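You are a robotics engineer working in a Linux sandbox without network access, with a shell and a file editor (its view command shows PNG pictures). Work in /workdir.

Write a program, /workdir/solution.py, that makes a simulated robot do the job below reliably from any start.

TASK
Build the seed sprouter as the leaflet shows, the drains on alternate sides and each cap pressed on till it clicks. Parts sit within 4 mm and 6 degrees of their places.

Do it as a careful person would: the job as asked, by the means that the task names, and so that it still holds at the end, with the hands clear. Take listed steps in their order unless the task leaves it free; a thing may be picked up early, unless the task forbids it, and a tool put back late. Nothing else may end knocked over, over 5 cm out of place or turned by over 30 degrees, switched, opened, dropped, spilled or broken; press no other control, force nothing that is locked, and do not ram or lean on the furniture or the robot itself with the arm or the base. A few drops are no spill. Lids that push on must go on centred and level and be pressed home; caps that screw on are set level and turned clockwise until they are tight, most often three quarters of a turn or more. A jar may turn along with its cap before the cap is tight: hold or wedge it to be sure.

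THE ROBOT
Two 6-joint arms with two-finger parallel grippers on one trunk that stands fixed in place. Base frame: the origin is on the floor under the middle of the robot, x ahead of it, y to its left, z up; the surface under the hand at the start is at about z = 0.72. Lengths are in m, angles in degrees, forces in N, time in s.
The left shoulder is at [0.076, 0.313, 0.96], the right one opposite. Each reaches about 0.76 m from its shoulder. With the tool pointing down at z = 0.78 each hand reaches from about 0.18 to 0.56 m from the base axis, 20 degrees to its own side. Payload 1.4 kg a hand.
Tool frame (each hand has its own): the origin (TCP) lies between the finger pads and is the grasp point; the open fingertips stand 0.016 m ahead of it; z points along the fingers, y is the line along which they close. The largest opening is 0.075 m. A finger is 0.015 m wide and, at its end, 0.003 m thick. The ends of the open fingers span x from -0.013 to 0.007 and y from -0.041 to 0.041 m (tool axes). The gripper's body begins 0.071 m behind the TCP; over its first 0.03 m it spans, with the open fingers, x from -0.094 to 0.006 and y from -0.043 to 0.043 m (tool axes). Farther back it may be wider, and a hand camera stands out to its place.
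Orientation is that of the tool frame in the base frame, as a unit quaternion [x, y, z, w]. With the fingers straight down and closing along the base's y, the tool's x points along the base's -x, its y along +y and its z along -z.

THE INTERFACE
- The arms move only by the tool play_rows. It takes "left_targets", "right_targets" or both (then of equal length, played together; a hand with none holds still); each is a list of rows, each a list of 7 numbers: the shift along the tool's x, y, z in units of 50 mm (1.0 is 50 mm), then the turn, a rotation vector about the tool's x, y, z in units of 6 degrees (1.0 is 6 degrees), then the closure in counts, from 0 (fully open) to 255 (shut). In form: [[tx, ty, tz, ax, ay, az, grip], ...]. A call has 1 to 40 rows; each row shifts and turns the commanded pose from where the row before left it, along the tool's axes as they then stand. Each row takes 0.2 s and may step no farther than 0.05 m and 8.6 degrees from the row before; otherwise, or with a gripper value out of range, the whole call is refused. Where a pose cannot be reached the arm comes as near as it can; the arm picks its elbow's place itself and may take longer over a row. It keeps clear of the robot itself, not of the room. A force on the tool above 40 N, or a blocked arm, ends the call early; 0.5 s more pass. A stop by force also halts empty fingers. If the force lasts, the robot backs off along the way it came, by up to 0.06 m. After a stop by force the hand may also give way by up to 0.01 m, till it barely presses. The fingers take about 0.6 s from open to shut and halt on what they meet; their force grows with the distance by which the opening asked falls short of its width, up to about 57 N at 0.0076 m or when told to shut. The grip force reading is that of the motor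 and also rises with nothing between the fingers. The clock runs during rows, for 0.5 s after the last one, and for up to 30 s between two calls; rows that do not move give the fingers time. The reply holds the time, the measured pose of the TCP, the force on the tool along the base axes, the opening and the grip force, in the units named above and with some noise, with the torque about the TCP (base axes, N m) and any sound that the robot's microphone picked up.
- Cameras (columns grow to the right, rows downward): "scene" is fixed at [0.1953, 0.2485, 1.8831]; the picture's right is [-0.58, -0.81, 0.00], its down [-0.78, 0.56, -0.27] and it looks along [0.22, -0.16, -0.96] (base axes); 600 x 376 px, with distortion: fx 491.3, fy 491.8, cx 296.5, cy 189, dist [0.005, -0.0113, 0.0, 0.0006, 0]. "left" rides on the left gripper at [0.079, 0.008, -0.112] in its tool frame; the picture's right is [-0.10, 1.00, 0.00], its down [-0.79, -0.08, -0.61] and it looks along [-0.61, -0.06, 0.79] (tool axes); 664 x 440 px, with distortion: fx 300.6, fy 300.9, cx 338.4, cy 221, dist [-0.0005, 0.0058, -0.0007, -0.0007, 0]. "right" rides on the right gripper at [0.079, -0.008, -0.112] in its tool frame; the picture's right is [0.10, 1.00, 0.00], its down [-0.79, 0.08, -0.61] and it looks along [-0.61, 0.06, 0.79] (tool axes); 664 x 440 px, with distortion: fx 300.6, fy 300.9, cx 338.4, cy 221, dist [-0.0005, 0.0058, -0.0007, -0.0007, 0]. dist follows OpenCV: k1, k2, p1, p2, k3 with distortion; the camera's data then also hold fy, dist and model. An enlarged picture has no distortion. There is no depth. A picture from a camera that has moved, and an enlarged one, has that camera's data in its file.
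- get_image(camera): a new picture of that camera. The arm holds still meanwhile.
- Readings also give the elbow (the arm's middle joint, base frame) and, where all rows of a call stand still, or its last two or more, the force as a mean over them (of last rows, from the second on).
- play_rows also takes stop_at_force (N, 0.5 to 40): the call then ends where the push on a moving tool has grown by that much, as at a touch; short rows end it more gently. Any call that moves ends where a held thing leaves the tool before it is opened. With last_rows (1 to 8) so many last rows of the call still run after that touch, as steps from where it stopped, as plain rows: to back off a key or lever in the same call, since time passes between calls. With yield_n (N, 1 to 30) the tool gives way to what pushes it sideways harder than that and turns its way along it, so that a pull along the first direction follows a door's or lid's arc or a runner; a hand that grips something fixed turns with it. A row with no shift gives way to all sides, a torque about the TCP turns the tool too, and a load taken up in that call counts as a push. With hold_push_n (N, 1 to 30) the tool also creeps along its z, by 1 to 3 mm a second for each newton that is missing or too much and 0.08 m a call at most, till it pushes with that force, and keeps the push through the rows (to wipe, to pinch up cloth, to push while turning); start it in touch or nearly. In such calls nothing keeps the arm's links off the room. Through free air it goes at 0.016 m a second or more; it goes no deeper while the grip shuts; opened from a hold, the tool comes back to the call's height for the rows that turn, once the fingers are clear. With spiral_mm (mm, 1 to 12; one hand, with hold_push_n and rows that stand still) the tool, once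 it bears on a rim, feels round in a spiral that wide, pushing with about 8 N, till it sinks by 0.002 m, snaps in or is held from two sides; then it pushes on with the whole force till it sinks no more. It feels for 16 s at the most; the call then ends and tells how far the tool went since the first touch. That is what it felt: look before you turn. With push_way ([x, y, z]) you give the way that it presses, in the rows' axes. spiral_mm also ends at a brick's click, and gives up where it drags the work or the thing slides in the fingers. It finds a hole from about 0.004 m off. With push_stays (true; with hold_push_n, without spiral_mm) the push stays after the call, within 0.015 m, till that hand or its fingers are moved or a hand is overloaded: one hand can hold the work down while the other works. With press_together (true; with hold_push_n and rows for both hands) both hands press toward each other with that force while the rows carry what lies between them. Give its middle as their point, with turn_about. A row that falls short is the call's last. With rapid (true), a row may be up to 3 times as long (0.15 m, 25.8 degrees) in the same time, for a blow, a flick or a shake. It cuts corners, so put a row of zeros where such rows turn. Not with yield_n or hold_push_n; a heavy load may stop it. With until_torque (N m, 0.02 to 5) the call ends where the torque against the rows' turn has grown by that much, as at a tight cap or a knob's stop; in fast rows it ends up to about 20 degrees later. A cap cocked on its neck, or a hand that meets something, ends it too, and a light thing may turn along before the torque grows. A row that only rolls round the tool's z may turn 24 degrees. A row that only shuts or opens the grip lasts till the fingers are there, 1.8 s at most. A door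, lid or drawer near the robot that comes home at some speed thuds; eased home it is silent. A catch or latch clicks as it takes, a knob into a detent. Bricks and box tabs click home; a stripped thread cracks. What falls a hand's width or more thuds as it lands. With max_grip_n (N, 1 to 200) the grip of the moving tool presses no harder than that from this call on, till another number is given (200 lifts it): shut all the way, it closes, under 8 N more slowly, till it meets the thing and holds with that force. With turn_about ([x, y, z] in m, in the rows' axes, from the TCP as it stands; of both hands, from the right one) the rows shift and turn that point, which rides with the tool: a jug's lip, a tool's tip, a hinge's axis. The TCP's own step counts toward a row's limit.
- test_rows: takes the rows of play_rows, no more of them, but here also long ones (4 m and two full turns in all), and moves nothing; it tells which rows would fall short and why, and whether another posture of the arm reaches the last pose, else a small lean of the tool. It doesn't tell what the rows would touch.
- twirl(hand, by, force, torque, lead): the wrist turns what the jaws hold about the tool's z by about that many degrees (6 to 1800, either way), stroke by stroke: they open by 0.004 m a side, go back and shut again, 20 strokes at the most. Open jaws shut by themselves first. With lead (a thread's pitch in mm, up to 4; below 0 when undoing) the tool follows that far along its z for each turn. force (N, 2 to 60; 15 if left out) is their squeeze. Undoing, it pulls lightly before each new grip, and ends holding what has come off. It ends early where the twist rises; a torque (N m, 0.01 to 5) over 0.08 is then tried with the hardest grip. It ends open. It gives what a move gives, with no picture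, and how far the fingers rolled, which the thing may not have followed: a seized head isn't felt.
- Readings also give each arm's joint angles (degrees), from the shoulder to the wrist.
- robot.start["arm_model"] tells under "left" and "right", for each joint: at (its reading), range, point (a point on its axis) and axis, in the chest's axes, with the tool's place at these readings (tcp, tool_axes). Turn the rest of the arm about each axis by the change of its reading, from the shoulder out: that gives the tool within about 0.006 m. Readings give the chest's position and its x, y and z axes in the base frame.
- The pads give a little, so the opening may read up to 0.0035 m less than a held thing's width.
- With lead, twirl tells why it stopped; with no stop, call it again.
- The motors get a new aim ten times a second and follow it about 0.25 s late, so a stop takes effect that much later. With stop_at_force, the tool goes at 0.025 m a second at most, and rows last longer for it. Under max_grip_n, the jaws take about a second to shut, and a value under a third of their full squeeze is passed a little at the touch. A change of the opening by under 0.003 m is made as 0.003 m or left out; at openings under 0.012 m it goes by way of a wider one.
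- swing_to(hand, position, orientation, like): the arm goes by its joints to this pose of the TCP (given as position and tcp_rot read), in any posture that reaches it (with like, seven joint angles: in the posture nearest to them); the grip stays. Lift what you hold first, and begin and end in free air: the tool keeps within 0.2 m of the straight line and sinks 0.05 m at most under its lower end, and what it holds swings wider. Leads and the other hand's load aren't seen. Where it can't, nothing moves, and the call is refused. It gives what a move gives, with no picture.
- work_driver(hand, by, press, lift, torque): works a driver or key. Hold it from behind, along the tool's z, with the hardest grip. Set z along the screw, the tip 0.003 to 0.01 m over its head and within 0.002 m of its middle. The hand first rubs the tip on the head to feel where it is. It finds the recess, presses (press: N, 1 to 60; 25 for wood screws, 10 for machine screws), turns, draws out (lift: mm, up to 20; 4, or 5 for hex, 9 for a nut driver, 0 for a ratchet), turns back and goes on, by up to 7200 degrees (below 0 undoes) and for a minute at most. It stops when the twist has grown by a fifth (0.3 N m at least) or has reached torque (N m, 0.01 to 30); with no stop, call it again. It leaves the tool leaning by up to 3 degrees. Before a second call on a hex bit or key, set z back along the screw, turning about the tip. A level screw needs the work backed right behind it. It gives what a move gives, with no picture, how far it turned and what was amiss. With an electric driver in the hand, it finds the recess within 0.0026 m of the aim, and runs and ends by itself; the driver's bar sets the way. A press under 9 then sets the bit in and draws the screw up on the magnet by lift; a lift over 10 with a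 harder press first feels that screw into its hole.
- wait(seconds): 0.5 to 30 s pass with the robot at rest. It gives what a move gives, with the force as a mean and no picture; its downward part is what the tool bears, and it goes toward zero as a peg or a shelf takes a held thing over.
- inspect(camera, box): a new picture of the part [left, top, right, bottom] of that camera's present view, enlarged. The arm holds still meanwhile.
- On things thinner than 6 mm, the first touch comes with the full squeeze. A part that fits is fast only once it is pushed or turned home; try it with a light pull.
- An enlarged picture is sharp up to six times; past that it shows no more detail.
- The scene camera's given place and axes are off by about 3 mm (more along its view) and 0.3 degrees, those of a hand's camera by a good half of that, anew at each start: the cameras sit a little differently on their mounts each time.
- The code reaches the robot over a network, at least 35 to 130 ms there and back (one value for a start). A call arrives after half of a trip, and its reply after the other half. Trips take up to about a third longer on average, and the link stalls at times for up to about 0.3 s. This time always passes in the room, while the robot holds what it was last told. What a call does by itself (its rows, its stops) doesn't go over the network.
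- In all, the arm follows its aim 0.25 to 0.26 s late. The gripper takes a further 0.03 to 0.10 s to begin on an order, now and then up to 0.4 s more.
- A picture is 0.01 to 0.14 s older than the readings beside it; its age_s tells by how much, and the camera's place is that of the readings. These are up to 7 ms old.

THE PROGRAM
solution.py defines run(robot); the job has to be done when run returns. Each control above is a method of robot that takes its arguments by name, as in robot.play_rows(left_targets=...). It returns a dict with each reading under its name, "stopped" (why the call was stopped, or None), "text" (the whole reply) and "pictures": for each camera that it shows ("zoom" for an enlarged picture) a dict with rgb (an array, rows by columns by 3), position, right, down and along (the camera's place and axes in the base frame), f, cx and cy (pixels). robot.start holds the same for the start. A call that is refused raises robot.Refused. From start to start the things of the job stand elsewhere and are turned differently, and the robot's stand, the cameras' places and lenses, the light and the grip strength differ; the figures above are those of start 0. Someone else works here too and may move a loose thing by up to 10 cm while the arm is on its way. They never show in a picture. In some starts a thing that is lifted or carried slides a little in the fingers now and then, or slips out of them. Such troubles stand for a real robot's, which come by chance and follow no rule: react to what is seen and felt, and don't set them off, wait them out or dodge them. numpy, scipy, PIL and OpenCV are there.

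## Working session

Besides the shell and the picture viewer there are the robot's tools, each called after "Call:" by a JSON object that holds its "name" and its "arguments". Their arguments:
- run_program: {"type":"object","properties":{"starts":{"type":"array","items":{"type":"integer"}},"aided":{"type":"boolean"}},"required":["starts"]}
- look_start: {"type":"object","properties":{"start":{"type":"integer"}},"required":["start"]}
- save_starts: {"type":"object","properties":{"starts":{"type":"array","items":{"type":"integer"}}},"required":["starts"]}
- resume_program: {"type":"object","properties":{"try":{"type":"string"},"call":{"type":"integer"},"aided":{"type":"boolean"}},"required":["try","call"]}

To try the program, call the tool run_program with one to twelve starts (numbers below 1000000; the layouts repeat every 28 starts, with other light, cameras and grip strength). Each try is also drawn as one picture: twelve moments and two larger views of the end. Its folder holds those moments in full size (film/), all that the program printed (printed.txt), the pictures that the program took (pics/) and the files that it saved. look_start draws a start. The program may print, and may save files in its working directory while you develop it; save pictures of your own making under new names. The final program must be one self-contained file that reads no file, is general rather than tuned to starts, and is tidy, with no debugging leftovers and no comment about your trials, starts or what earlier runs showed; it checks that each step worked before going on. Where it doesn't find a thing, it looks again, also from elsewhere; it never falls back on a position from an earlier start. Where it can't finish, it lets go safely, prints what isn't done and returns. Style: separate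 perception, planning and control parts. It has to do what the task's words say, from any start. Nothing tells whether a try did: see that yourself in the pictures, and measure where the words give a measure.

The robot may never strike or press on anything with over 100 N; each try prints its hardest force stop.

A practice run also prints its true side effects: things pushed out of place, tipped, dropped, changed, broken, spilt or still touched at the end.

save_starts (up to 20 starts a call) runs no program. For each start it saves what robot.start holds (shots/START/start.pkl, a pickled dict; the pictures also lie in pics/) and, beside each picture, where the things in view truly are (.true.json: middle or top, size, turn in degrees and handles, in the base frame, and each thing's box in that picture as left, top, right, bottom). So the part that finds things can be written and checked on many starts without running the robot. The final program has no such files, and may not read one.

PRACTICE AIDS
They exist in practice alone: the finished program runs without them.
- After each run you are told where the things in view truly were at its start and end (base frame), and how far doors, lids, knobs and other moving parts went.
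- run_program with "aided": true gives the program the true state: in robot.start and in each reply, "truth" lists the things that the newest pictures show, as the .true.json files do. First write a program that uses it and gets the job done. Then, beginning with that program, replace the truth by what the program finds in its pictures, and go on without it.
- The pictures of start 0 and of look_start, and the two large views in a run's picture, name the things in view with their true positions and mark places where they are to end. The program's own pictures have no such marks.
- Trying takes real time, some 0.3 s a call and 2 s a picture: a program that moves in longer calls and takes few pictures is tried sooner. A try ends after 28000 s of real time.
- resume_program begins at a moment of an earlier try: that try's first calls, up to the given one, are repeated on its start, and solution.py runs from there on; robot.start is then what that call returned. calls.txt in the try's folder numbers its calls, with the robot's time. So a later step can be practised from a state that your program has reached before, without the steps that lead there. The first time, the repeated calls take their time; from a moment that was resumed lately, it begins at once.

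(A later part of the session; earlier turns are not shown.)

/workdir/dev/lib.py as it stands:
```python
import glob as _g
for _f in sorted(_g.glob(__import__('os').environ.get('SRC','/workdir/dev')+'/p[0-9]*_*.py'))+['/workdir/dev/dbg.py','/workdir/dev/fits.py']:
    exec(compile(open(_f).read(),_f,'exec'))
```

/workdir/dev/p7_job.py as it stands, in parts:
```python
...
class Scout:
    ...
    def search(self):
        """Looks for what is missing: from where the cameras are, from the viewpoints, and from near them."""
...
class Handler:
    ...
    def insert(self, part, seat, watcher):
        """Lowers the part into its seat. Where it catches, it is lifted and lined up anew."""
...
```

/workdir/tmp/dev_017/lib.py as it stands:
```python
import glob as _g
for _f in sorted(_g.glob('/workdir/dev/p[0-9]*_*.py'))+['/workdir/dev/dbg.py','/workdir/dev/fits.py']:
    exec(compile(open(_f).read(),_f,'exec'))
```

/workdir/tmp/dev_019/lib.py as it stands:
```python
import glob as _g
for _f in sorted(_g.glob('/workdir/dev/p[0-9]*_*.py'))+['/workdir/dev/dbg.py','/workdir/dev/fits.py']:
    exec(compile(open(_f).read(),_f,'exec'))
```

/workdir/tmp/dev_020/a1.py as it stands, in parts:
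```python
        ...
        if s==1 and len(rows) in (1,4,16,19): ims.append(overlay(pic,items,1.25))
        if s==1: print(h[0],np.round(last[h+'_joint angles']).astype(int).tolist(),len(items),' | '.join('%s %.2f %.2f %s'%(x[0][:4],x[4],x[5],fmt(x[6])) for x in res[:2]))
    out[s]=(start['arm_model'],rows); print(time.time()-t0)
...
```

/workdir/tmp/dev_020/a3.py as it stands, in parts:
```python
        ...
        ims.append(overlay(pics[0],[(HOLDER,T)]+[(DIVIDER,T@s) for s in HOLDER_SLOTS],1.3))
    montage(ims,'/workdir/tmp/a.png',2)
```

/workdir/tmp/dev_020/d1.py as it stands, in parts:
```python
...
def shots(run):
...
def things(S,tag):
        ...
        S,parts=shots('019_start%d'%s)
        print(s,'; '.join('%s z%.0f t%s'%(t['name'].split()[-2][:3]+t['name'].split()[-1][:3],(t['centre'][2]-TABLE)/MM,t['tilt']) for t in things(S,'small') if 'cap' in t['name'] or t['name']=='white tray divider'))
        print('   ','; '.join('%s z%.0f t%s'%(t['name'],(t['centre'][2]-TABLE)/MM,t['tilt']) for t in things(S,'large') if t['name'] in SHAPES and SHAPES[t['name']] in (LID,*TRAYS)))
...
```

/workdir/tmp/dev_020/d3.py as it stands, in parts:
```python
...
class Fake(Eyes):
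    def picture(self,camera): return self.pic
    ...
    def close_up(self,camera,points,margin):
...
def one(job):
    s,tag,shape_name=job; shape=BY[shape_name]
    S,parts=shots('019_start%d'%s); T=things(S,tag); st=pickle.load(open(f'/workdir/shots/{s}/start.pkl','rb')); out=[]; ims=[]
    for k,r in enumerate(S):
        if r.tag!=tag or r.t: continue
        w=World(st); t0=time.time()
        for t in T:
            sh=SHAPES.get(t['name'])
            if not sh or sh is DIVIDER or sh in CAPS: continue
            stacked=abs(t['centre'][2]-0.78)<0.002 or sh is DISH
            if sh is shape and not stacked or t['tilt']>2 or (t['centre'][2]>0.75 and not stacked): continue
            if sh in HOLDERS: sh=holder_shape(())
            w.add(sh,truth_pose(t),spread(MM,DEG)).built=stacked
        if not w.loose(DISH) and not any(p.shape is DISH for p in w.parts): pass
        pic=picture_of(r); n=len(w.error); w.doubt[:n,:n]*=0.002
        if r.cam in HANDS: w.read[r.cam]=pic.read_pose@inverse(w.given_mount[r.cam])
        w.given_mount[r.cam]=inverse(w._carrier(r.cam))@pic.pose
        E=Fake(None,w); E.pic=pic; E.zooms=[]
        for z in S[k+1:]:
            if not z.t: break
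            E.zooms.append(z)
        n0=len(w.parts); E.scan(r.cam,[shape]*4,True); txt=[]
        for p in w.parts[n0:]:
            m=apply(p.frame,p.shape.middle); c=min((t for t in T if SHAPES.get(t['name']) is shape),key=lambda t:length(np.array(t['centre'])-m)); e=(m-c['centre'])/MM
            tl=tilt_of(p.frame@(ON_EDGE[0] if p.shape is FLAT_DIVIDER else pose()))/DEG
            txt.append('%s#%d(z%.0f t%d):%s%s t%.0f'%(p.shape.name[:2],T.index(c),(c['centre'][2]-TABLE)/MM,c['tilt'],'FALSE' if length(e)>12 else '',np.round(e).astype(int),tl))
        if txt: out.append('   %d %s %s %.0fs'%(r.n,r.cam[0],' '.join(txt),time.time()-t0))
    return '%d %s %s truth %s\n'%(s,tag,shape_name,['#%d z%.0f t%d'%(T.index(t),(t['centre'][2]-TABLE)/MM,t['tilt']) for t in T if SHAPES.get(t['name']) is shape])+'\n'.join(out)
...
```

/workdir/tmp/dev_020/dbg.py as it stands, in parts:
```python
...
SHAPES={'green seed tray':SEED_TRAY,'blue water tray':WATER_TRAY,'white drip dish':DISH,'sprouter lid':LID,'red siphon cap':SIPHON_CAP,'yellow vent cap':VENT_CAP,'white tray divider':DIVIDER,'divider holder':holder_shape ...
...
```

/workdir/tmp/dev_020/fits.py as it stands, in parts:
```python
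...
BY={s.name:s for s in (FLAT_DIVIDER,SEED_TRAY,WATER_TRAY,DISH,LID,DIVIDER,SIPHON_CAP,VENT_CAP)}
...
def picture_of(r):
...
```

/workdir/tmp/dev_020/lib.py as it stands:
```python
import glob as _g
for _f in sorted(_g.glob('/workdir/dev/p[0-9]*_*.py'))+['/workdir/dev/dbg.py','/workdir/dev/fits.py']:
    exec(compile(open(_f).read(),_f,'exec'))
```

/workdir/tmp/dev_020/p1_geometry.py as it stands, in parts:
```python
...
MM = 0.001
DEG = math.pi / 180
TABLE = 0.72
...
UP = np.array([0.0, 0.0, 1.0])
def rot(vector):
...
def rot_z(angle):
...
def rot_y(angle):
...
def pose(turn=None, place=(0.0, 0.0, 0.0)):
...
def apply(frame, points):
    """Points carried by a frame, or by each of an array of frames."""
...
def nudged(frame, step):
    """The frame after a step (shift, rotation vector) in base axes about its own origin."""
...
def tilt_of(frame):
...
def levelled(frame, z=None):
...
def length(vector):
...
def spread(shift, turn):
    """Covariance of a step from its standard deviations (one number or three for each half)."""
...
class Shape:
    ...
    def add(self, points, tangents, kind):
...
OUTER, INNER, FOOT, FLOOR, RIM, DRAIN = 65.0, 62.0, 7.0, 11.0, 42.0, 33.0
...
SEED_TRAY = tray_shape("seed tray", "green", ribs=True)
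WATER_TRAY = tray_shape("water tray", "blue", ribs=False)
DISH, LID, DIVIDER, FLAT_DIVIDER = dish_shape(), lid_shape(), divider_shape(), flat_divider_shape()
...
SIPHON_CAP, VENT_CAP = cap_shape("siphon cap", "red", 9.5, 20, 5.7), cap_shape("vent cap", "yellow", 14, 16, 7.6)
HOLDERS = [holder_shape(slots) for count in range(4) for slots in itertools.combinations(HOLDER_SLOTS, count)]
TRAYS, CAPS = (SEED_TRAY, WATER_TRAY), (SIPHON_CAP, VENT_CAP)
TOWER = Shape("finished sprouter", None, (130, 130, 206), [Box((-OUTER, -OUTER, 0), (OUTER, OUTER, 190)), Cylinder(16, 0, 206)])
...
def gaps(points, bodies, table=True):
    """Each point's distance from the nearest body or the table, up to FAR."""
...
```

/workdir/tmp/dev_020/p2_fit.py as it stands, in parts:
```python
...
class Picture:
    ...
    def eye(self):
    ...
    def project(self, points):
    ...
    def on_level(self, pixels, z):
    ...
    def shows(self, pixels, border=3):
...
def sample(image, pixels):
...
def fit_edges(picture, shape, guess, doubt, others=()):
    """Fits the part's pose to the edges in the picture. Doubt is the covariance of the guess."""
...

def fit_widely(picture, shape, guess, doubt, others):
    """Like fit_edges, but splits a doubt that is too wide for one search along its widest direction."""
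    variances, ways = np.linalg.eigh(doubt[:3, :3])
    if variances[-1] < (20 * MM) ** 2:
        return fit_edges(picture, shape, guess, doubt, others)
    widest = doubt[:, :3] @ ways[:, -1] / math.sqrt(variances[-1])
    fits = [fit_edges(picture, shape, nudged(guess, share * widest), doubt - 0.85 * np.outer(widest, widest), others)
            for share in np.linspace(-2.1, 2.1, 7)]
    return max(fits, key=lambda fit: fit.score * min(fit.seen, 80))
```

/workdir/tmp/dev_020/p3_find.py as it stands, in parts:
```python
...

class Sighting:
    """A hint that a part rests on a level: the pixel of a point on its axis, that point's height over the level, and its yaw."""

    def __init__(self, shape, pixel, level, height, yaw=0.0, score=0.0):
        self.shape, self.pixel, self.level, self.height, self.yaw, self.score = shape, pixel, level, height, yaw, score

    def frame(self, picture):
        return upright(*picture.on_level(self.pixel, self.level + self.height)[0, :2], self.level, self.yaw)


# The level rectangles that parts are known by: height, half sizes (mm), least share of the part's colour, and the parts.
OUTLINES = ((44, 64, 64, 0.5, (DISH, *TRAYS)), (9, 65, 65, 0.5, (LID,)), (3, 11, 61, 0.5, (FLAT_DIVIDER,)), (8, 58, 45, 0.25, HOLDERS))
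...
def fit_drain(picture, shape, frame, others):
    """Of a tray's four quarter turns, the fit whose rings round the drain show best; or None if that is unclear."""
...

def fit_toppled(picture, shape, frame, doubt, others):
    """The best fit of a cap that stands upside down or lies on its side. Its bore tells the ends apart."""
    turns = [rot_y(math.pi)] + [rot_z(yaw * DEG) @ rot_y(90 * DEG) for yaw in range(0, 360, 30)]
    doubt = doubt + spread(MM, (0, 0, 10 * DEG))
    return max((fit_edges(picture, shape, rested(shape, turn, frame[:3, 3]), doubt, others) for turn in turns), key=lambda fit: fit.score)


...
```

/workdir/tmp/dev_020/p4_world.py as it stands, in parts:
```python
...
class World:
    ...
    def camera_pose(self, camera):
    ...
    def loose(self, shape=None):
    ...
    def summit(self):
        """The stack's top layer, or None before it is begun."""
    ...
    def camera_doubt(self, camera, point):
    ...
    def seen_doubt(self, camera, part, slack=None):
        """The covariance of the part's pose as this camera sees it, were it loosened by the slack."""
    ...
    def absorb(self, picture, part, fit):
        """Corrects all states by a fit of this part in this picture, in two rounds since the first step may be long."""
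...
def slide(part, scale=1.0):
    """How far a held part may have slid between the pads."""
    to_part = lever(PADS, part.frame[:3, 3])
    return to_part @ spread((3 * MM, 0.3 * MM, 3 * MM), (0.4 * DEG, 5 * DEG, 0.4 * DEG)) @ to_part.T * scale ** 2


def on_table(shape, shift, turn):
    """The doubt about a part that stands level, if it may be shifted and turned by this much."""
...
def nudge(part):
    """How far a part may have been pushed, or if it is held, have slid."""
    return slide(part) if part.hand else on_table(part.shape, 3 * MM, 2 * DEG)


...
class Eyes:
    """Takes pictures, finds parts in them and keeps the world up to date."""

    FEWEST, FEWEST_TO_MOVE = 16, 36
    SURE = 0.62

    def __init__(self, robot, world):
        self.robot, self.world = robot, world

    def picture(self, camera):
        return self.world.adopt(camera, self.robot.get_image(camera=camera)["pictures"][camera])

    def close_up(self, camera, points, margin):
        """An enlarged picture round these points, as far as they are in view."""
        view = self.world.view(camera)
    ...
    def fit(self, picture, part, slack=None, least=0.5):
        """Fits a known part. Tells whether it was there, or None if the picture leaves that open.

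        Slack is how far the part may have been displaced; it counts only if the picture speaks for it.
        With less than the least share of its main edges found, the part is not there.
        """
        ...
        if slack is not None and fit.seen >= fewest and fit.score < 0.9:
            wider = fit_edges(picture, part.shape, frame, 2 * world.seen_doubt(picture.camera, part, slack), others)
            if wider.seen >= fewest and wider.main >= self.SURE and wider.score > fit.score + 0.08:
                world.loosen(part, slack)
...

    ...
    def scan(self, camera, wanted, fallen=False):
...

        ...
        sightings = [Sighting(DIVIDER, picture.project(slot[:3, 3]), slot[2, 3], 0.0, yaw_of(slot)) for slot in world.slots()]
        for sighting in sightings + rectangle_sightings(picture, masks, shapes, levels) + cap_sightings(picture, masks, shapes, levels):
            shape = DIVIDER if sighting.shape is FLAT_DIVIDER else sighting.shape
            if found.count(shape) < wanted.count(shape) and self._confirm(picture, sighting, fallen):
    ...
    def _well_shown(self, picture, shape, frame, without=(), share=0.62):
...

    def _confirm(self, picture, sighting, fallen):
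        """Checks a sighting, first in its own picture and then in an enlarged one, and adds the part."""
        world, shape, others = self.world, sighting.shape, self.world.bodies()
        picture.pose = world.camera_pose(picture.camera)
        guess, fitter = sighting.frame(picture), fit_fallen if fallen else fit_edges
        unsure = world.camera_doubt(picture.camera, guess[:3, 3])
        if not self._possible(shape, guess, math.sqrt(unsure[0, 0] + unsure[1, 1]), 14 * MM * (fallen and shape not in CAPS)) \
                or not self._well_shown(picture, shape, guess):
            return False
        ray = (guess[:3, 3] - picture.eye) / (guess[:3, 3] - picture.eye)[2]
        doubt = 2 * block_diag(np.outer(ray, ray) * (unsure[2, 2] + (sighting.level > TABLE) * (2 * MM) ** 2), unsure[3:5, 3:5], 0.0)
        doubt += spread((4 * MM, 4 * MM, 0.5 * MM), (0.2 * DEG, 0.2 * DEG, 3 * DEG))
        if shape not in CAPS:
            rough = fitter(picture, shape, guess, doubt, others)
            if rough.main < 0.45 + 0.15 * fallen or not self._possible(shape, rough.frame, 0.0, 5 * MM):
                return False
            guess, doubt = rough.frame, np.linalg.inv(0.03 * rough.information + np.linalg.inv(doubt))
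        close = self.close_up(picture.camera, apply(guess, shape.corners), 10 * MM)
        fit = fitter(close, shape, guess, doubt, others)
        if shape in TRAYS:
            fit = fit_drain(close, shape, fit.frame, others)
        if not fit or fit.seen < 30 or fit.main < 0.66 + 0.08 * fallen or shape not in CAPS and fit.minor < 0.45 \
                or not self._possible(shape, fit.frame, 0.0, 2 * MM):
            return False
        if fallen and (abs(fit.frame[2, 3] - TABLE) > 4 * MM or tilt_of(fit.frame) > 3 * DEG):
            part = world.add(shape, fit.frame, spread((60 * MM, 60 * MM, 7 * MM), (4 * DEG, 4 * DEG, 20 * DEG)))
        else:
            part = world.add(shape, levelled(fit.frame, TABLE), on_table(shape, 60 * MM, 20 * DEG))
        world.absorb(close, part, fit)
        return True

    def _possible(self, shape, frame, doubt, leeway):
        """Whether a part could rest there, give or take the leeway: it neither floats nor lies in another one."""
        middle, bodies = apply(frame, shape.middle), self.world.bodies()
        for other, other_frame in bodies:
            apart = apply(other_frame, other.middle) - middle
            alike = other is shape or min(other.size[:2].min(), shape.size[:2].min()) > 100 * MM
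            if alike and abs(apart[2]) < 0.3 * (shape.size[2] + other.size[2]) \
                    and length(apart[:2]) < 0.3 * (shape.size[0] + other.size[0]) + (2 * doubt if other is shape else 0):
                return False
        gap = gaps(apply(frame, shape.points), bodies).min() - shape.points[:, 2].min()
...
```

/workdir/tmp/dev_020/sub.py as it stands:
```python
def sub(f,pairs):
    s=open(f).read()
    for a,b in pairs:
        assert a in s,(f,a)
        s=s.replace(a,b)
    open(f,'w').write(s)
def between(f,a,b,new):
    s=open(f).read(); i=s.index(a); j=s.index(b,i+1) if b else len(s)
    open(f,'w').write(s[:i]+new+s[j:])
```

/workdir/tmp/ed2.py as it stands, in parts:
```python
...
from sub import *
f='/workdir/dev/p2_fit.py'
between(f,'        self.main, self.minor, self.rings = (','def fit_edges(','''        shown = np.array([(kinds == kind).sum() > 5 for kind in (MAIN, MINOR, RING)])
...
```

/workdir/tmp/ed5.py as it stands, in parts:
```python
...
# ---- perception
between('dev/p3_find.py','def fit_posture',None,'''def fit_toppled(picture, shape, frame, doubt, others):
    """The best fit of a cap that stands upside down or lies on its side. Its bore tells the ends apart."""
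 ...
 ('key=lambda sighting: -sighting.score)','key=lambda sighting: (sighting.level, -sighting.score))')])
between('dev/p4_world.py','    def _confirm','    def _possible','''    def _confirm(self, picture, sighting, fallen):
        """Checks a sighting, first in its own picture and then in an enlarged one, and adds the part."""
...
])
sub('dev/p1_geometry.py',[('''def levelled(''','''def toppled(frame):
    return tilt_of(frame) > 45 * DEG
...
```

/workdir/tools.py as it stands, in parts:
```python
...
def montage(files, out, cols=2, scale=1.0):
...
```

```bash
cd /workdir && cat > tmp/ed7.py <<'E'
import sys; sys.path.insert(0,'/workdir/dev')
from sub import *
P='/workdir/dev/'
between(P+'p3_find.py','class Sighting:','# The level rectangles','''def mishap_turns(shape):
    """The ways other than level in which a fallen part may come to rest: a cap topples, the rest get propped up."""
    if shape in CAPS:
        return [rot_y(math.pi)] + [rot_z(yaw * DEG) @ rot_y(90 * DEG) for yaw in range(0, 360, 30)]
    if shape is FLAT_DIVIDER:
        return [rot((tilt * DEG, 0, 0)) for tilt in (-9, 9, -18, 18)] + [rot_y(tilt * DEG) for tilt in (-22, 22, -45, 45)]
    return [rot(rot_z(way * DEG)[:, 0] * 11 * DEG) for way in range(0, 360, 60) if shape is not DIVIDER]


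class Sighting:
    """A hint that a part rests on a level: the pixel of a point on its axis, that point's height in the part, and its yaw."""

    def __init__(self, shape, pixel, level, height, yaw=0.0, score=0.0):
        self.shape, self.pixel, self.level, self.height, self.yaw, self.score = shape, pixel, level, height, yaw, score

    def frame(self, picture, turn=np.eye(3)):
        """Where the part is, if it rests turned like this."""
        turn = rot_z(self.yaw) @ turn
        mark = turn[:, 2] * self.height
        return pose(turn, picture.on_level(self.pixel, self.level + mark[2] - (self.shape.corners @ turn[2]).min())[0] - mark)


''')
between(P+'p3_find.py','def fit_toppled','','''def streak_sightings(picture, masks, trays):
    """White streaks within the trays that have these frames: dividers that may have fallen in."""
    steps, sightings = np.arange(-60, 61, 2) * MM, []
    for frame in trays:
        grid = apply(frame, np.stack(np.meshgrid(steps, steps, [22 * MM]), -1)[:, :, 0])
        white = sample(masks["white"] & (1 - picture.hidden), picture.project(grid))
        _, labels, stats, _ = cv2.connectedComponentsWithStats(white)
        for label in 1 + np.flatnonzero(stats[1:, cv2.CC_STAT_AREA] > 150):
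            middle = grid[labels == label].mean(0)
            way = np.linalg.svd(grid[labels == label] - middle, full_matrices=False)[2][0]
            sightings.append(Sighting(FLAT_DIVIDER, picture.project(middle), frame[2, 3] + FLOOR * MM, 3 * MM, math.atan2(-way[0], way[1])))
    return sightings
''')
between(P+'p2_fit.py','def fit_widely','','''def fit_widely(picture, shape, guess, doubt, others):
    """Like fit_edges, but splits a doubt that is too wide for one search along its widest direction.

    A divider's long edges fit anywhere along its length, so that its ends need a finer search.
    """
    variances, ways = np.linalg.eigh(doubt[:3, :3])
    if variances[-1] < ((7 if shape in DIVIDERS else 20) * MM) ** 2:
        return fit_edges(picture, shape, guess, doubt, others)
    widest = doubt[:, :3] @ ways[:, -1] / math.sqrt(variances[-1])
    fits = [fit_edges(picture, shape, nudged(guess, share * widest), doubt - 0.85 * np.outer(widest, widest), others)
            for share in np.linspace(-2.1, 2.1, 7)]
    return max(fits, key=lambda fit: fit.score * min(fit.seen, 80, 0.8 * max(each.seen for each in fits)))


def lengthwise(shape, frame):
    """The doubt about how far along its own length a divider is; none for other parts."""
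    way = np.r_[frame[:3, 1], 0, 0, 0] * 7 * MM * (shape in DIVIDERS)
    return np.outer(way, way)
''')
sub(P+'p1_geometry.py',[('TRAYS, CAPS = (SEED_TRAY, WATER_TRAY), (SIPHON_CAP, VENT_CAP)','TRAYS, CAPS, DIVIDERS = (SEED_TRAY, WATER_TRAY), (SIPHON_CAP, VENT_CAP), (DIVIDER, FLAT_DIVIDER)')])
sub(P+'p4_world.py',[
('''    return to_part @ spread((3 * MM, 0.3 * MM, 3 * MM), (0.4 * DEG, 5 * DEG, 0.4 * DEG)) @ to_part.T * scale ** 2
''','''    return to_part @ spread((3 * MM, 0.3 * MM, 3 * MM), (0.4 * DEG, 5 * DEG, 0.4 * DEG)) @ to_part.T * scale ** 2
'''),
('''    return slide(part) if part.hand else on_table(part.shape, 3 * MM, 2 * DEG)
''','''    if part.hand:
        return slide(part)
    return spread(3 * MM, 2 * DEG) if tilt_of(part.frame) > 3 * DEG else on_table(part.shape, 3 * MM, 2 * DEG)
'''),
('''            wider = fit_edges(picture, part.shape, frame, 2 * world.seen_doubt(picture.camera, part, slack), others)
''','''            slack = slack + lengthwise(part.shape, part.frame)
            wider = fit_widely(picture, part.shape, frame, 2 * world.seen_doubt(picture.camera, part, slack), others)
'''),
('''        for sighting in sightings + rectangle_sightings''','''        if FLAT_DIVIDER in shapes:
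            sightings += streak_sightings(picture, masks, [part.frame for part in world.loose() + [world.summit()] if part and part.shape in TRAYS])
        for sighting in sightings + rectangle_sightings'''),
('''            shape = DIVIDER if sighting.shape is FLAT_DIVIDER else sighting.shape''','''            shape = DIVIDER if sighting.shape in DIVIDERS else sighting.shape'''),
])
between(P+'p4_world.py','    def _confirm','','''    def _confirm(self, picture, sighting, fallen):
        """Checks a sighting, first in its own picture and then in an enlarged one, and adds the part."""
        world, shape, others = self.world, sighting.shape, self.world.bodies()
        picture.pose = world.camera_pose(picture.camera)
        guesses = [sighting.frame(picture)] + [sighting.frame(picture, turn) for turn in mishap_turns(shape) if fallen]
        place = guesses[0][:3, 3]
        unsure, ray = world.camera_doubt(picture.camera, place), (place - picture.eye) / (place - picture.eye)[2]
        if self._taken(shape, guesses[0], math.sqrt(unsure[0, 0] + unsure[1, 1])) or not self._well_shown(picture, shape, guesses[0]):
            return False
        doubt = 2 * block_diag(np.outer(ray, ray) * (unsure[2, 2] + (sighting.level > TABLE) * (1.5 * MM) ** 2), unsure[3:5, 3:5], 0.0)
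        doubt += spread((4 * MM, 4 * MM, 0.5 * MM), (0.2 * DEG, 0.2 * DEG, 3 * DEG))
        if shape not in CAPS:
            rough = self._best_fit(picture, shape, guesses, doubt, fallen)
            if not rough or rough.main < 0.45 + 0.15 * fallen:
                return False
            doubt += (tilt_of(rough.frame) > 2 * DEG) * self.ASKEW
            guesses, doubt = [rough.frame], np.linalg.inv(0.03 * rough.information + np.linalg.inv(doubt))
        close = self.close_up(picture.camera, apply(guesses[0], shape.corners), 10 * MM)
        fit = self._best_fit(close, shape, guesses, doubt, fallen)
        if fit and shape in TRAYS:
            fit = fit_drain(close, shape, fit.frame, others)
        fewest, least = (50, 0.86) if shape in DIVIDERS else (30, 0.66 + 0.08 * fallen)
        if not fit or fit.seen < fewest or fit.main < least or shape not in CAPS and fit.minor < 0.45:
            return False
        if fallen and (fit.frame[2, 3] > TABLE + 4 * MM or tilt_of(fit.frame) > 3 * DEG):
            part = world.add(shape, fit.frame, spread((60 * MM, 60 * MM, 4 * MM), (4 * DEG, 4 * DEG, 20 * DEG)))
        else:
            part = world.add(shape, levelled(fit.frame, TABLE), on_table(shape, 60 * MM, 20 * DEG))
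        world.absorb(close, part, fit)
        return True

    def _best_fit(self, picture, shape, guesses, doubt, fallen):
        """The best fit from these guesses that leaves the part in a possible place, or None. Later guesses have to fit clearly better."""
        best, bound = None, 0.0
        for index, guess in enumerate(guesses):
            if bound < 0.93 and (not fallen or self._rests(shape, guess, 8 * MM)):
                wide = doubt + bool(index) * (spread(MM, (0, 0, 10 * DEG)) if shape in CAPS else self.ASKEW)
                fit = fit_widely(picture, shape, guess, wide, self.world.bodies()) if shape in DIVIDERS \\
                    else fit_edges(picture, shape, guess, wide, self.world.bodies())
                score = fit.score + 0.07 * (not index)
                if score > bound and not self._taken(shape, fit.frame) and (not fallen or self._rests(shape, fit.frame, 3 * MM)):
                    best, bound = fit, score
        return best

    def _taken(self, shape, frame, doubt=0.0):
        """Whether a known part of the same kind or size is at this place."""
        for other, other_frame in self.world.bodies():
            apart = apply(other_frame, other.middle) - apply(frame, shape.middle)
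            alike = other is shape or min(other.size[:2].min(), shape.size[:2].min()) > 100 * MM
            if alike and abs(apart[2]) < max(0.3 * (shape.size[2] + other.size[2]), 8 * MM) \\
                    and length(apart[:2]) < 0.3 * (shape.size[0] + other.size[0]) + (2 * doubt if other is shape else 0):
                return True
        return False

    def _rests(self, shape, frame, leeway):
        """Whether a part could rest there, give or take the leeway: it neither floats nor goes through another one."""
        bodies = self.world.bodies()
        core = shape.middle + (shape.points - shape.middle) * np.clip(1 - 4 * leeway / shape.size, 0.3, 1)
        floats = gaps(apply(frame, shape.points), bodies).min() - shape.points[:, 2].min() > 3 * MM + leeway
        return shape is DIVIDER or not floats and gaps(apply(frame, core) + leeway * UP, bodies).min() > 0
''')
sub(P+'p4_world.py',[('    SURE = 0.62\n','    SURE = 0.62\n    ASKEW = spread(3 * MM, (4 * DEG, 4 * DEG, DEG))\n')])
E
python3 tmp/ed7.py; cd dev; time python3 d3.py small divider 0 2 6 7 9 11
```

```text
0 small divider truth ['#1 z19 t0', '#3 z19 t9', '#5 z19 t11']
   172 s di#1(z19 t0):[-3  1  0] t1 5s
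   210 r di#1(z19 t0):[-5  1  1] t1 8s
2 small divider truth ['#1 z19 t0', '#3 z69 t92', '#5 z1 t90']
   201 s di#1(z19 t0):[1 1 0] t1 fa#3(z69 t92):[0 0 0] t84 fa#3(z69 t92):FALSE[-3  3 17] t88 6s
   240 r di#1(z19 t0):[ 0  0 -2] t0 11s
   244 r fa#3(z69 t92):[ 2  1 -3] t94 8s
6 small divider truth ['#1 z19 t0', '#3 z68 t89', '#5 z51 t90']
   187 s di#1(z19 t0):[6 4 0] t1 fa#3(z68 t89):[ 0  1 -6] t88 4s
   226 r di#1(z19 t0):[ 0  1 -1] t1 5s
   230 r fa#5(z51 t90):[1 0 3] t98 8s
7 small divider truth ['#1 z1 t90', '#3 z1 t90', '#5 z19 t0']
   200 s di#5(z19 t0):[-2 -1  0] t0 fa#1(z1 t90):[-2 -1  1] t90 5s
   241 r di#5(z19 t0):[-3 -1 -1] t0 fa#1(z1 t90):[-4 -2  0] t90 7s
   244 r fa#3(z1 t90):[-1 -1  0] t90 6s
   252 r fa#1(z1 t90):[-1  0  0] t90 5s
9 small divider truth ['#1 z19 t12', '#3 z1 t90', '#5 z1 t90']
   197 s fa#3(z1 t90):[ 1 -1  0] t90 4s
   231 r fa#5(z1 t90):FALSE[-9  4 14] t87 fa#5(z1 t90):FALSE[ 44 -44  20] t135 10s
11 small divider truth ['#1 z1 t90', '#3 z1 t90', '#5 z19 t0']
   189 s di#5(z19 t0):[-2  0  0] t1 5s
real	3m45.285s
user	7m21.624s
sys	0m1.616s
```

```bash
cd /workdir/dev && cat > d4.py <<'E'
# d4.py start tag n... : picture with truth of dividers marked and the fits tried
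from d3 import *
import d3
s,tag=int(sys.argv[1]),sys.argv[2]; S,parts=shots('019_start%d'%s); T=things(S,tag); ims=[]
for r in S:
    if r.tag==tag and not r.t and (str(r.n) in sys.argv[3:] or not sys.argv[3:]):
        p=picture_of(r); im=p.rgb[:,:,::-1].copy(); ok=False
        for k,t in enumerate(T):
            if t['name']=='white tray divider':
                u=p.project(np.array([t['centre']]))[0]
                if p.shows(u[None],0)[0]: ok=True; cv2.putText(im,'#%d'%k,(int(u[0]),int(u[1])),0,0.45,(255,0,255),1)
        if ok: ims.append(label(im,'%d %s'%(r.n,r.cam)))
montage(ims,'/workdir/tmp/a.png',3)
E
rm -f ../tmp/a.png; python3 d4.py 9 small; cp ../tmp/a.png ../tmp/b.png; python3 d4.py 11 small
```

```text
(no output)
```

View /workdir/tmp/b.png

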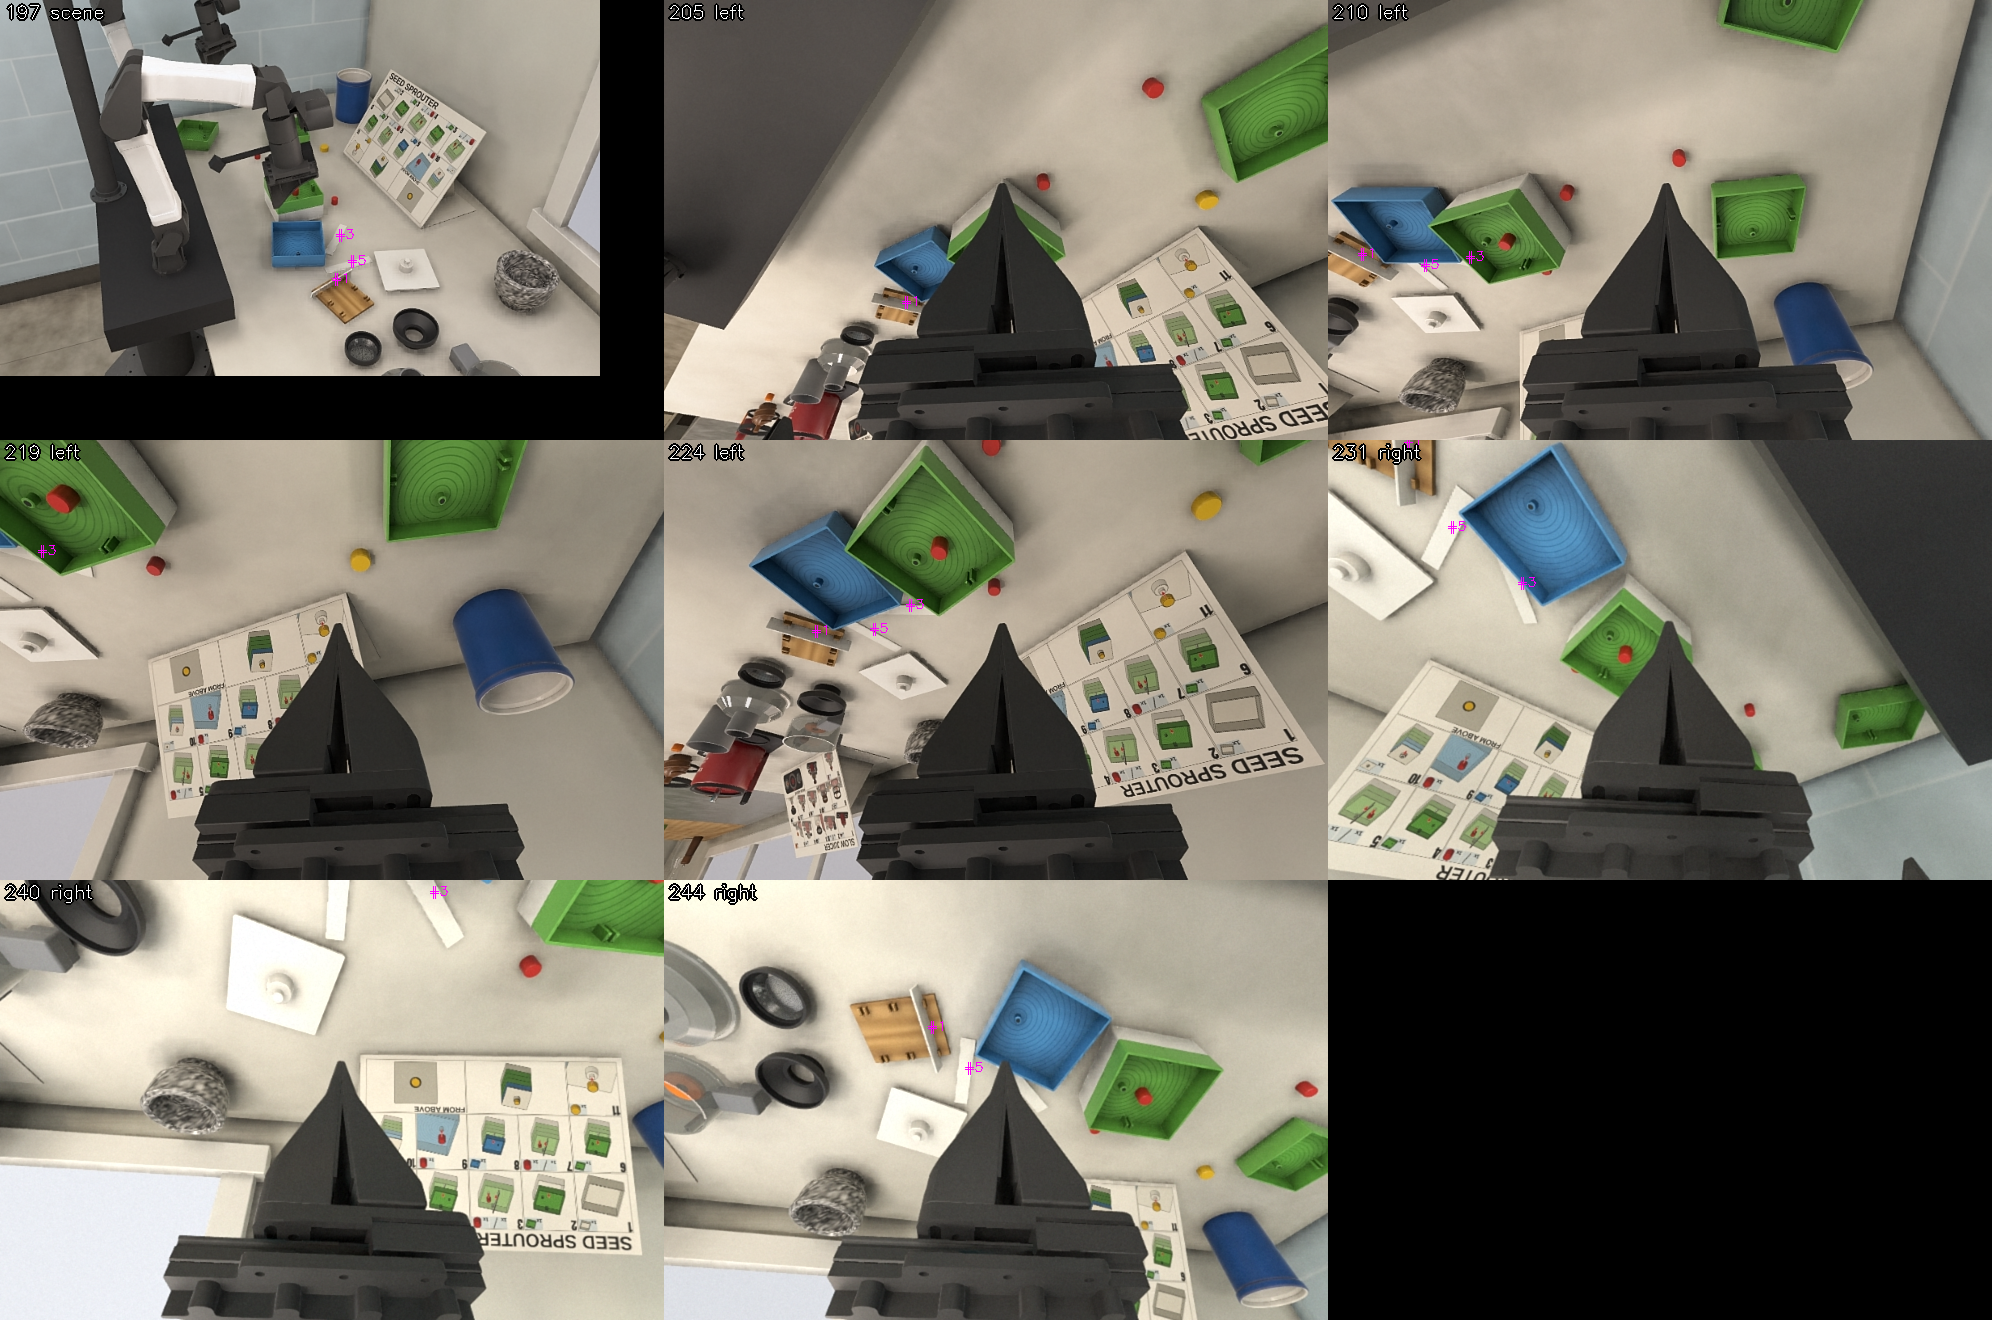

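View /workdir/tmp/a.png

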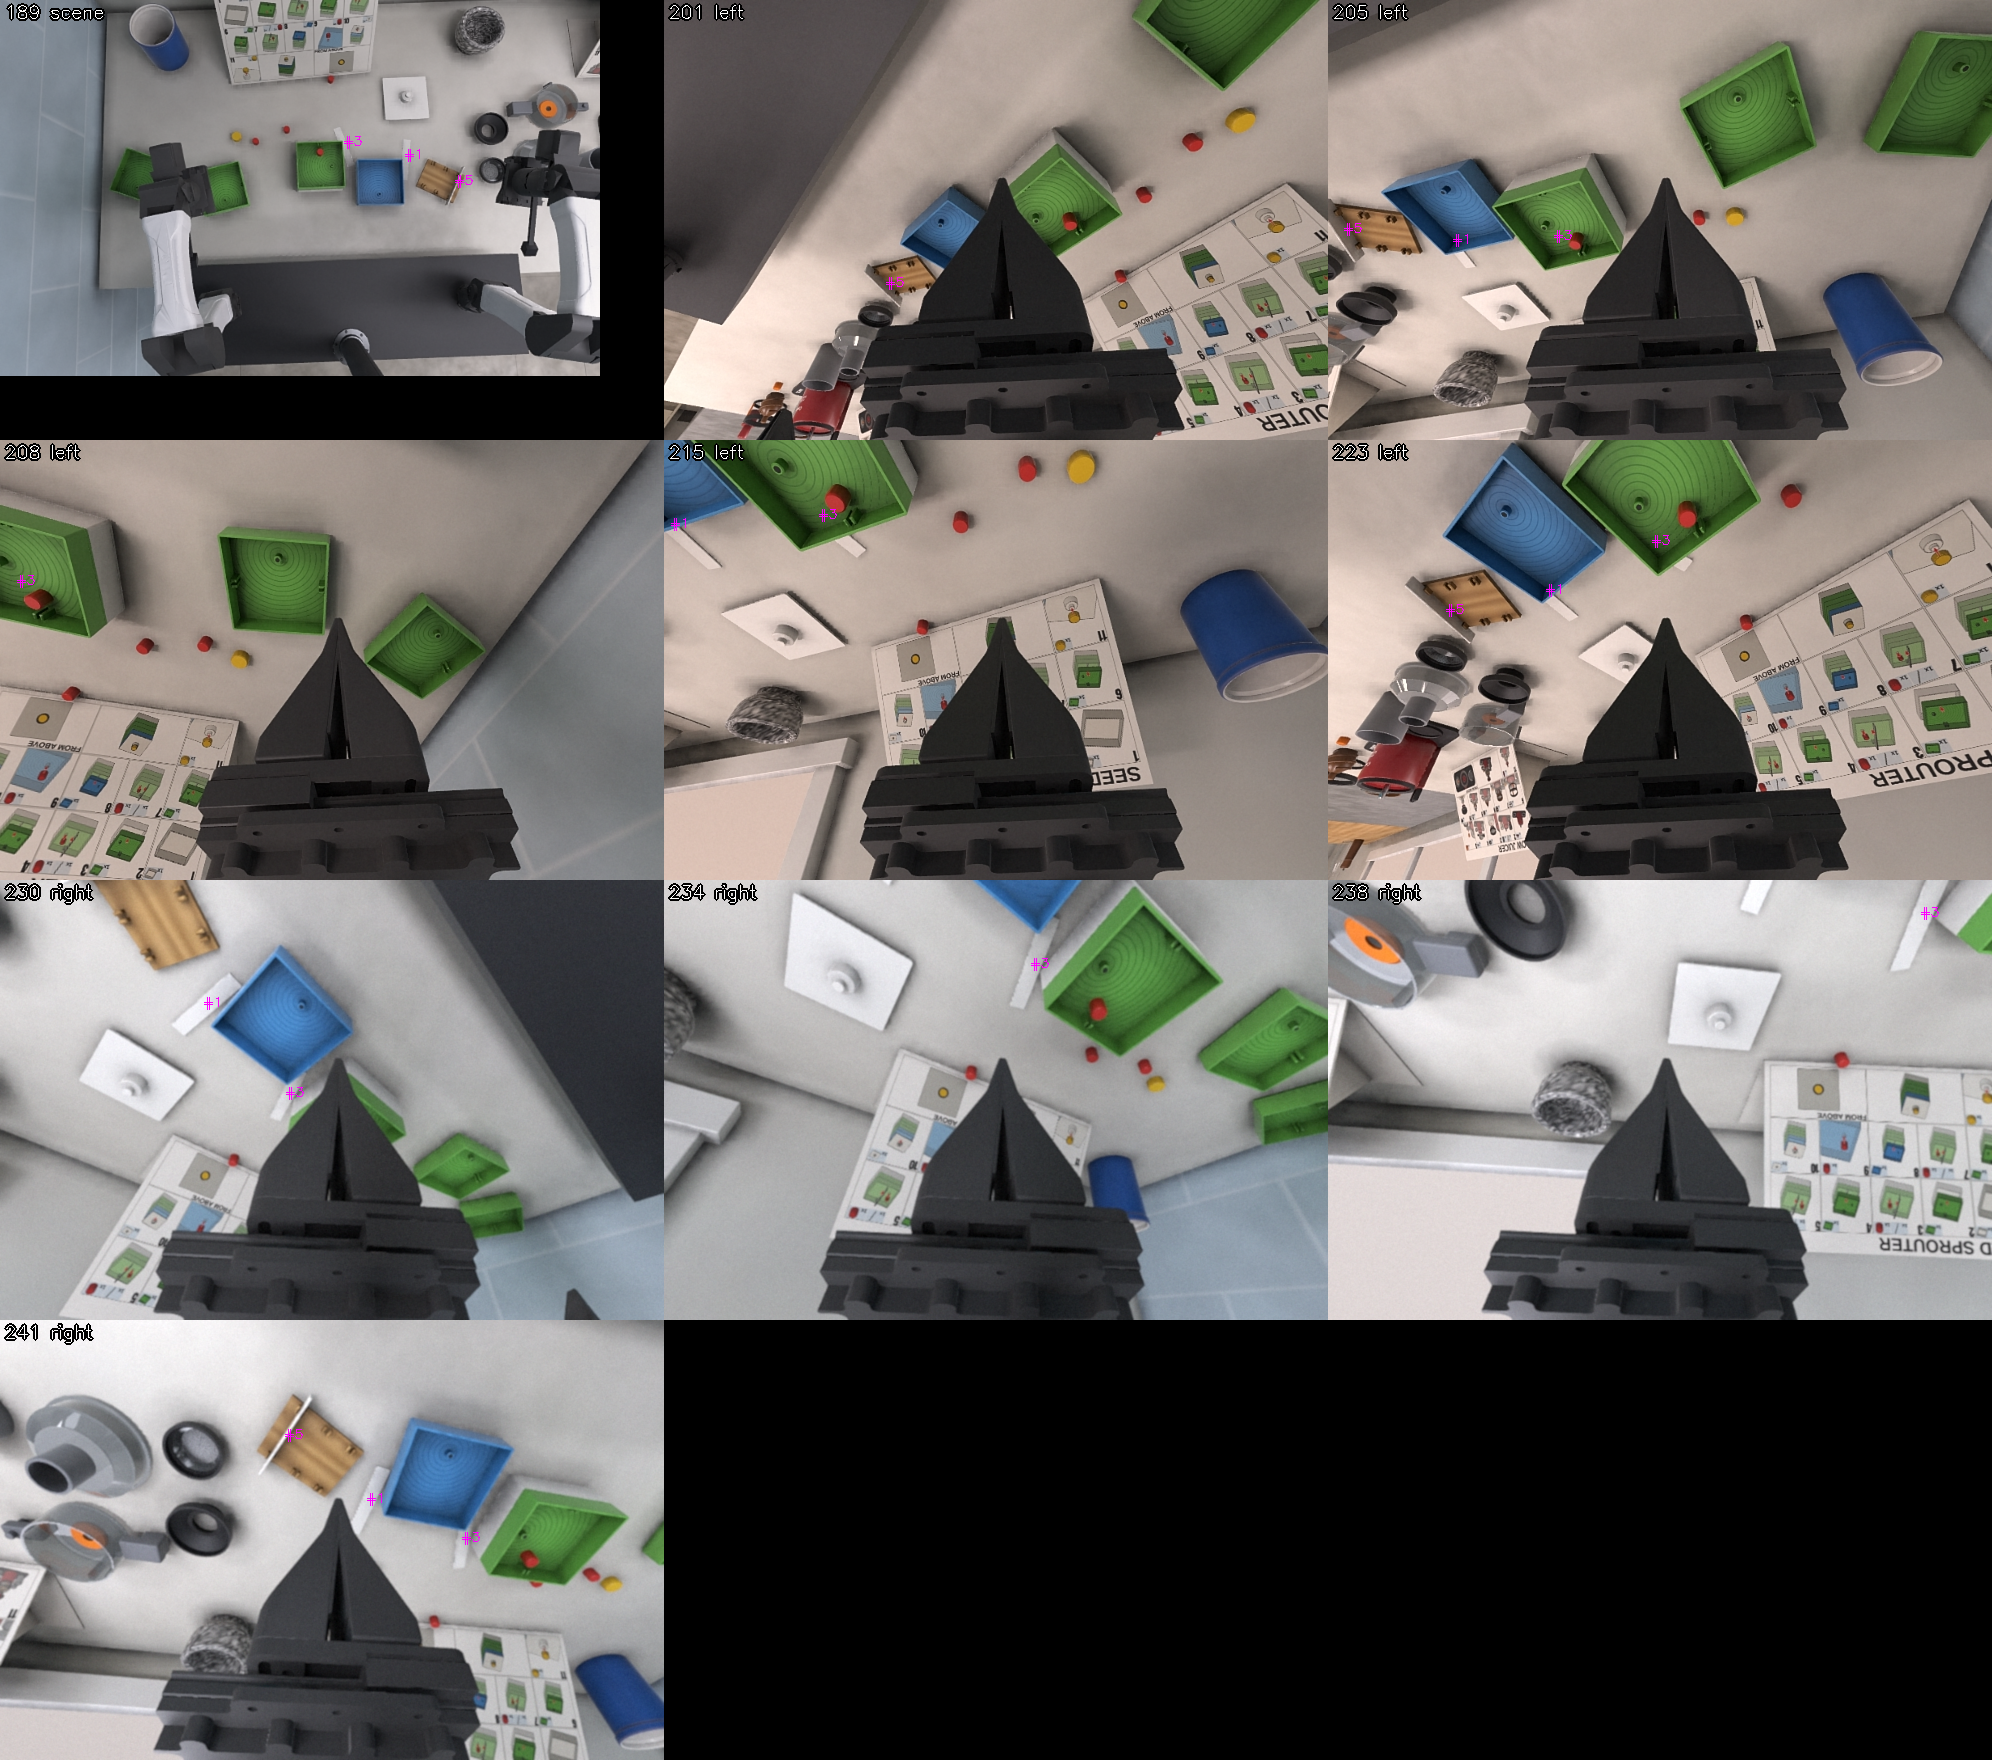

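```bash
cd /workdir/dev && cat > d5.py <<'E'
# d5.py start tag name n : verbose scan
import d3,sys
from d3 import *
import lib
s,tag,name,n=int(sys.argv[1]),sys.argv[2],sys.argv[3],list(map(int,sys.argv[4:]))
S,parts=shots('019_start%d'%s); T=things(S,tag)
TT=[t for t in T if SHAPES.get(t['name']) is BY[name]]
def near(F,shape):
    m=apply(F,shape.middle); c=min(TT,key=lambda t:length(np.array(t['centre'])-m)); return '#%d %s t%.0f'%(T.index(c),np.round((m-c['centre'])/MM).astype(int),tilt_of(F)/DEG)
bf=Eyes._best_fit; cf=Eyes._confirm
def _best(self,p,sh,g,d,f):
    r=bf(self,p,sh,g,d,f); print('     best x%.1f'%(p.focal[0]/300),r and (near(r.frame,sh),r.seen,'%.2f %.2f'%(r.main,r.minor))); return r
def _conf(self,p,s,f):
    print('  sighting',s.shape.name,'lvl %.0f sc %.2f'%((s.level-TABLE)/MM,s.score),near(s.frame(p),s.shape)); r=cf(self,p,s,f)
    if r: print('     ADDED')
    return r
Eyes._best_fit=_best; Eyes._confirm=_conf
sh0=d3.shots
def shots2(run):
    S,parts=sh0(run); out=[]; keep=False
    for r in S:
        if not r.t: keep=r.n in n
        if not keep: r.tag='x' if r.t or True else r.tag
    return S,parts
d3.things=lambda S,t:T
d3.shots=shots2
print(d3.one((s,tag,name)))
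E
python3 d5.py 11 small divider 230 234 | awk '/sighting/{h=$0; getline_needed=1; next} {if(h){print h; h=""} print}' | cut -c1-110 | head -90
```

```text
  sighting divider lvl 8 sc 0.00 #5 [37 69  0] t0
     best x1.0 ('#5 [39 64  0] t0', 88, '0.18 0.29')
  sighting divider lvl 8 sc 0.00 #5 [18 34  0] t0
     best x1.0 ('#5 [19 34  0] t0', 88, '0.24 0.15')
  sighting fallen divider lvl 0 sc 0.66 #1 [-2  0  0] t0
     best x1.0 ('#1 [-2  0  0] t0', 84, '0.88 0.82')
     best x4.5 ('#1 [-3  0  0] t0', 84, '0.65 0.90')
  sighting fallen divider lvl 11 sc 0.65 #1 [-10   0  11] t0
     best x1.0 ('#1 [-11   1  10] t0', 83, '0.78 0.79')
     best x4.5 ('#1 [-13   1  12] t0', 82, '0.75 0.72')
  sighting fallen divider lvl 42 sc 0.56 #1 [143  30  42] t0
     best x1.0 None
  sighting fallen divider lvl 50 sc 0.57 #1 [133  30  50] t0
     best x1.0 None
  sighting fallen divider lvl 50 sc 0.53 #1 [ 90 -12  50] t0
     best x1.0 None
  sighting fallen divider lvl 81 sc 0.55 #1 [93 28 82] t0
     best x1.0 None
  sighting fallen divider lvl 81 sc 0.52 #1 [60 -5 82] t0
     best x1.0 None
  sighting divider lvl 50 sc 0.00 #3 [-66  76  60] t0
     best x1.0 ('#3 [-67  80  60] t0', 88, '0.23 0.22')
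  sighting fallen divider lvl 0 sc 0.56 #3 [299  -9   0] t0
     best x1.0 ('#3 [301 -12   1] t0', 84, '0.62 0.92')
     best x2.0 ('#3 [300 -12   2] t0', 84, '0.60 0.72')
  sighting fallen divider lvl 0 sc 0.52 #3 [379 -24   0] t0
     best x1.0 ('#3 [377 -18  13] t40', 43, '0.84 0.68')
     best x2.0 None
  sighting fallen divider lvl 0 sc 0.52 #3 [-1  4  0] t0
     best x1.0 ('#3 [-1  0  0] t0', 73, '0.90 0.77')
     best x2.0 ('#3 [-1  0  0] t0', 73, '0.77 0.41')
  sighting fallen divider lvl 0 sc 0.50 #3 [424  33   0] t0
     best x1.0 ('#3 [419  34   5] t21', 84, '0.50 0.89')
  sighting fallen divider lvl 11 sc 0.57 #3 [287 -11  11] t0
     best x1.0 None
  sighting fallen divider lvl 11 sc 0.55 #3 [407  26  11] t0
     best x1.0 None
  sighting fallen divider lvl 11 sc 0.54 #3 [439  33  11] t0
     best x1.0 None
  sighting fallen divider lvl 11 sc 0.51 #3 [364 -26  11] t0
     best x1.0 None
  sighting fallen divider lvl 42 sc 0.58 #3 [389  18  42] t0
     best x1.0 None
  sighting fallen divider lvl 42 sc 0.58 #3 [244 -24  42] t0
     best x1.0 None
  sighting fallen divider lvl 42 sc 0.57 #1 [158  35  42] t0
     best x1.0 None
  sighting fallen divider lvl 42 sc 0.53 #1 [201  -7  42] t0
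     best x1.0 ('#1 [205  -5  43] t0', 84, '0.67 0.36')
     best x2.0 ('#1 [206  -6  41] t0', 84, '0.58 0.24')
  sighting fallen divider lvl 42 sc 0.53 #1 [ 96 -10  42] t0
     best x1.0 None
  sighting fallen divider lvl 50 sc 0.58 #1 [150  35  50] t0
     best x1.0 None
  sighting fallen divider lvl 50 sc 0.57 #3 [234 -26  50] t0
     best x1.0 None
  sighting fallen divider lvl 50 sc 0.56 #3 [384  16  50] t0
     best x1.0 None
  sighting fallen divider lvl 50 sc 0.53 #1 [ 91 -10  50] t0
     best x1.0 None
  sighting fallen divider lvl 50 sc 0.52 #1 [193  -7  50] t0
     best x1.0 None
  sighting fallen divider lvl 81 sc 0.56 #1 [123  35  82] t0
     best x1.0 None
  sighting fallen divider lvl 81 sc 0.56 #1 [ 453 -157   82] t0
     best x1.0 None
  sighting fallen divider lvl 81 sc 0.55 #1 [ 475 -157   82] t0
     best x1.0 None
  sighting fallen divider lvl 81 sc 0.53 #3 [194 -36  82] t0
     best x1.0 None
  sighting fallen divider lvl 81 sc 0.53 #1 [88  0 82] t0
     best x1.0 None
11 small divider truth ['#1 z1 t90', '#3 z1 t90', '#5 z19 t0']
```

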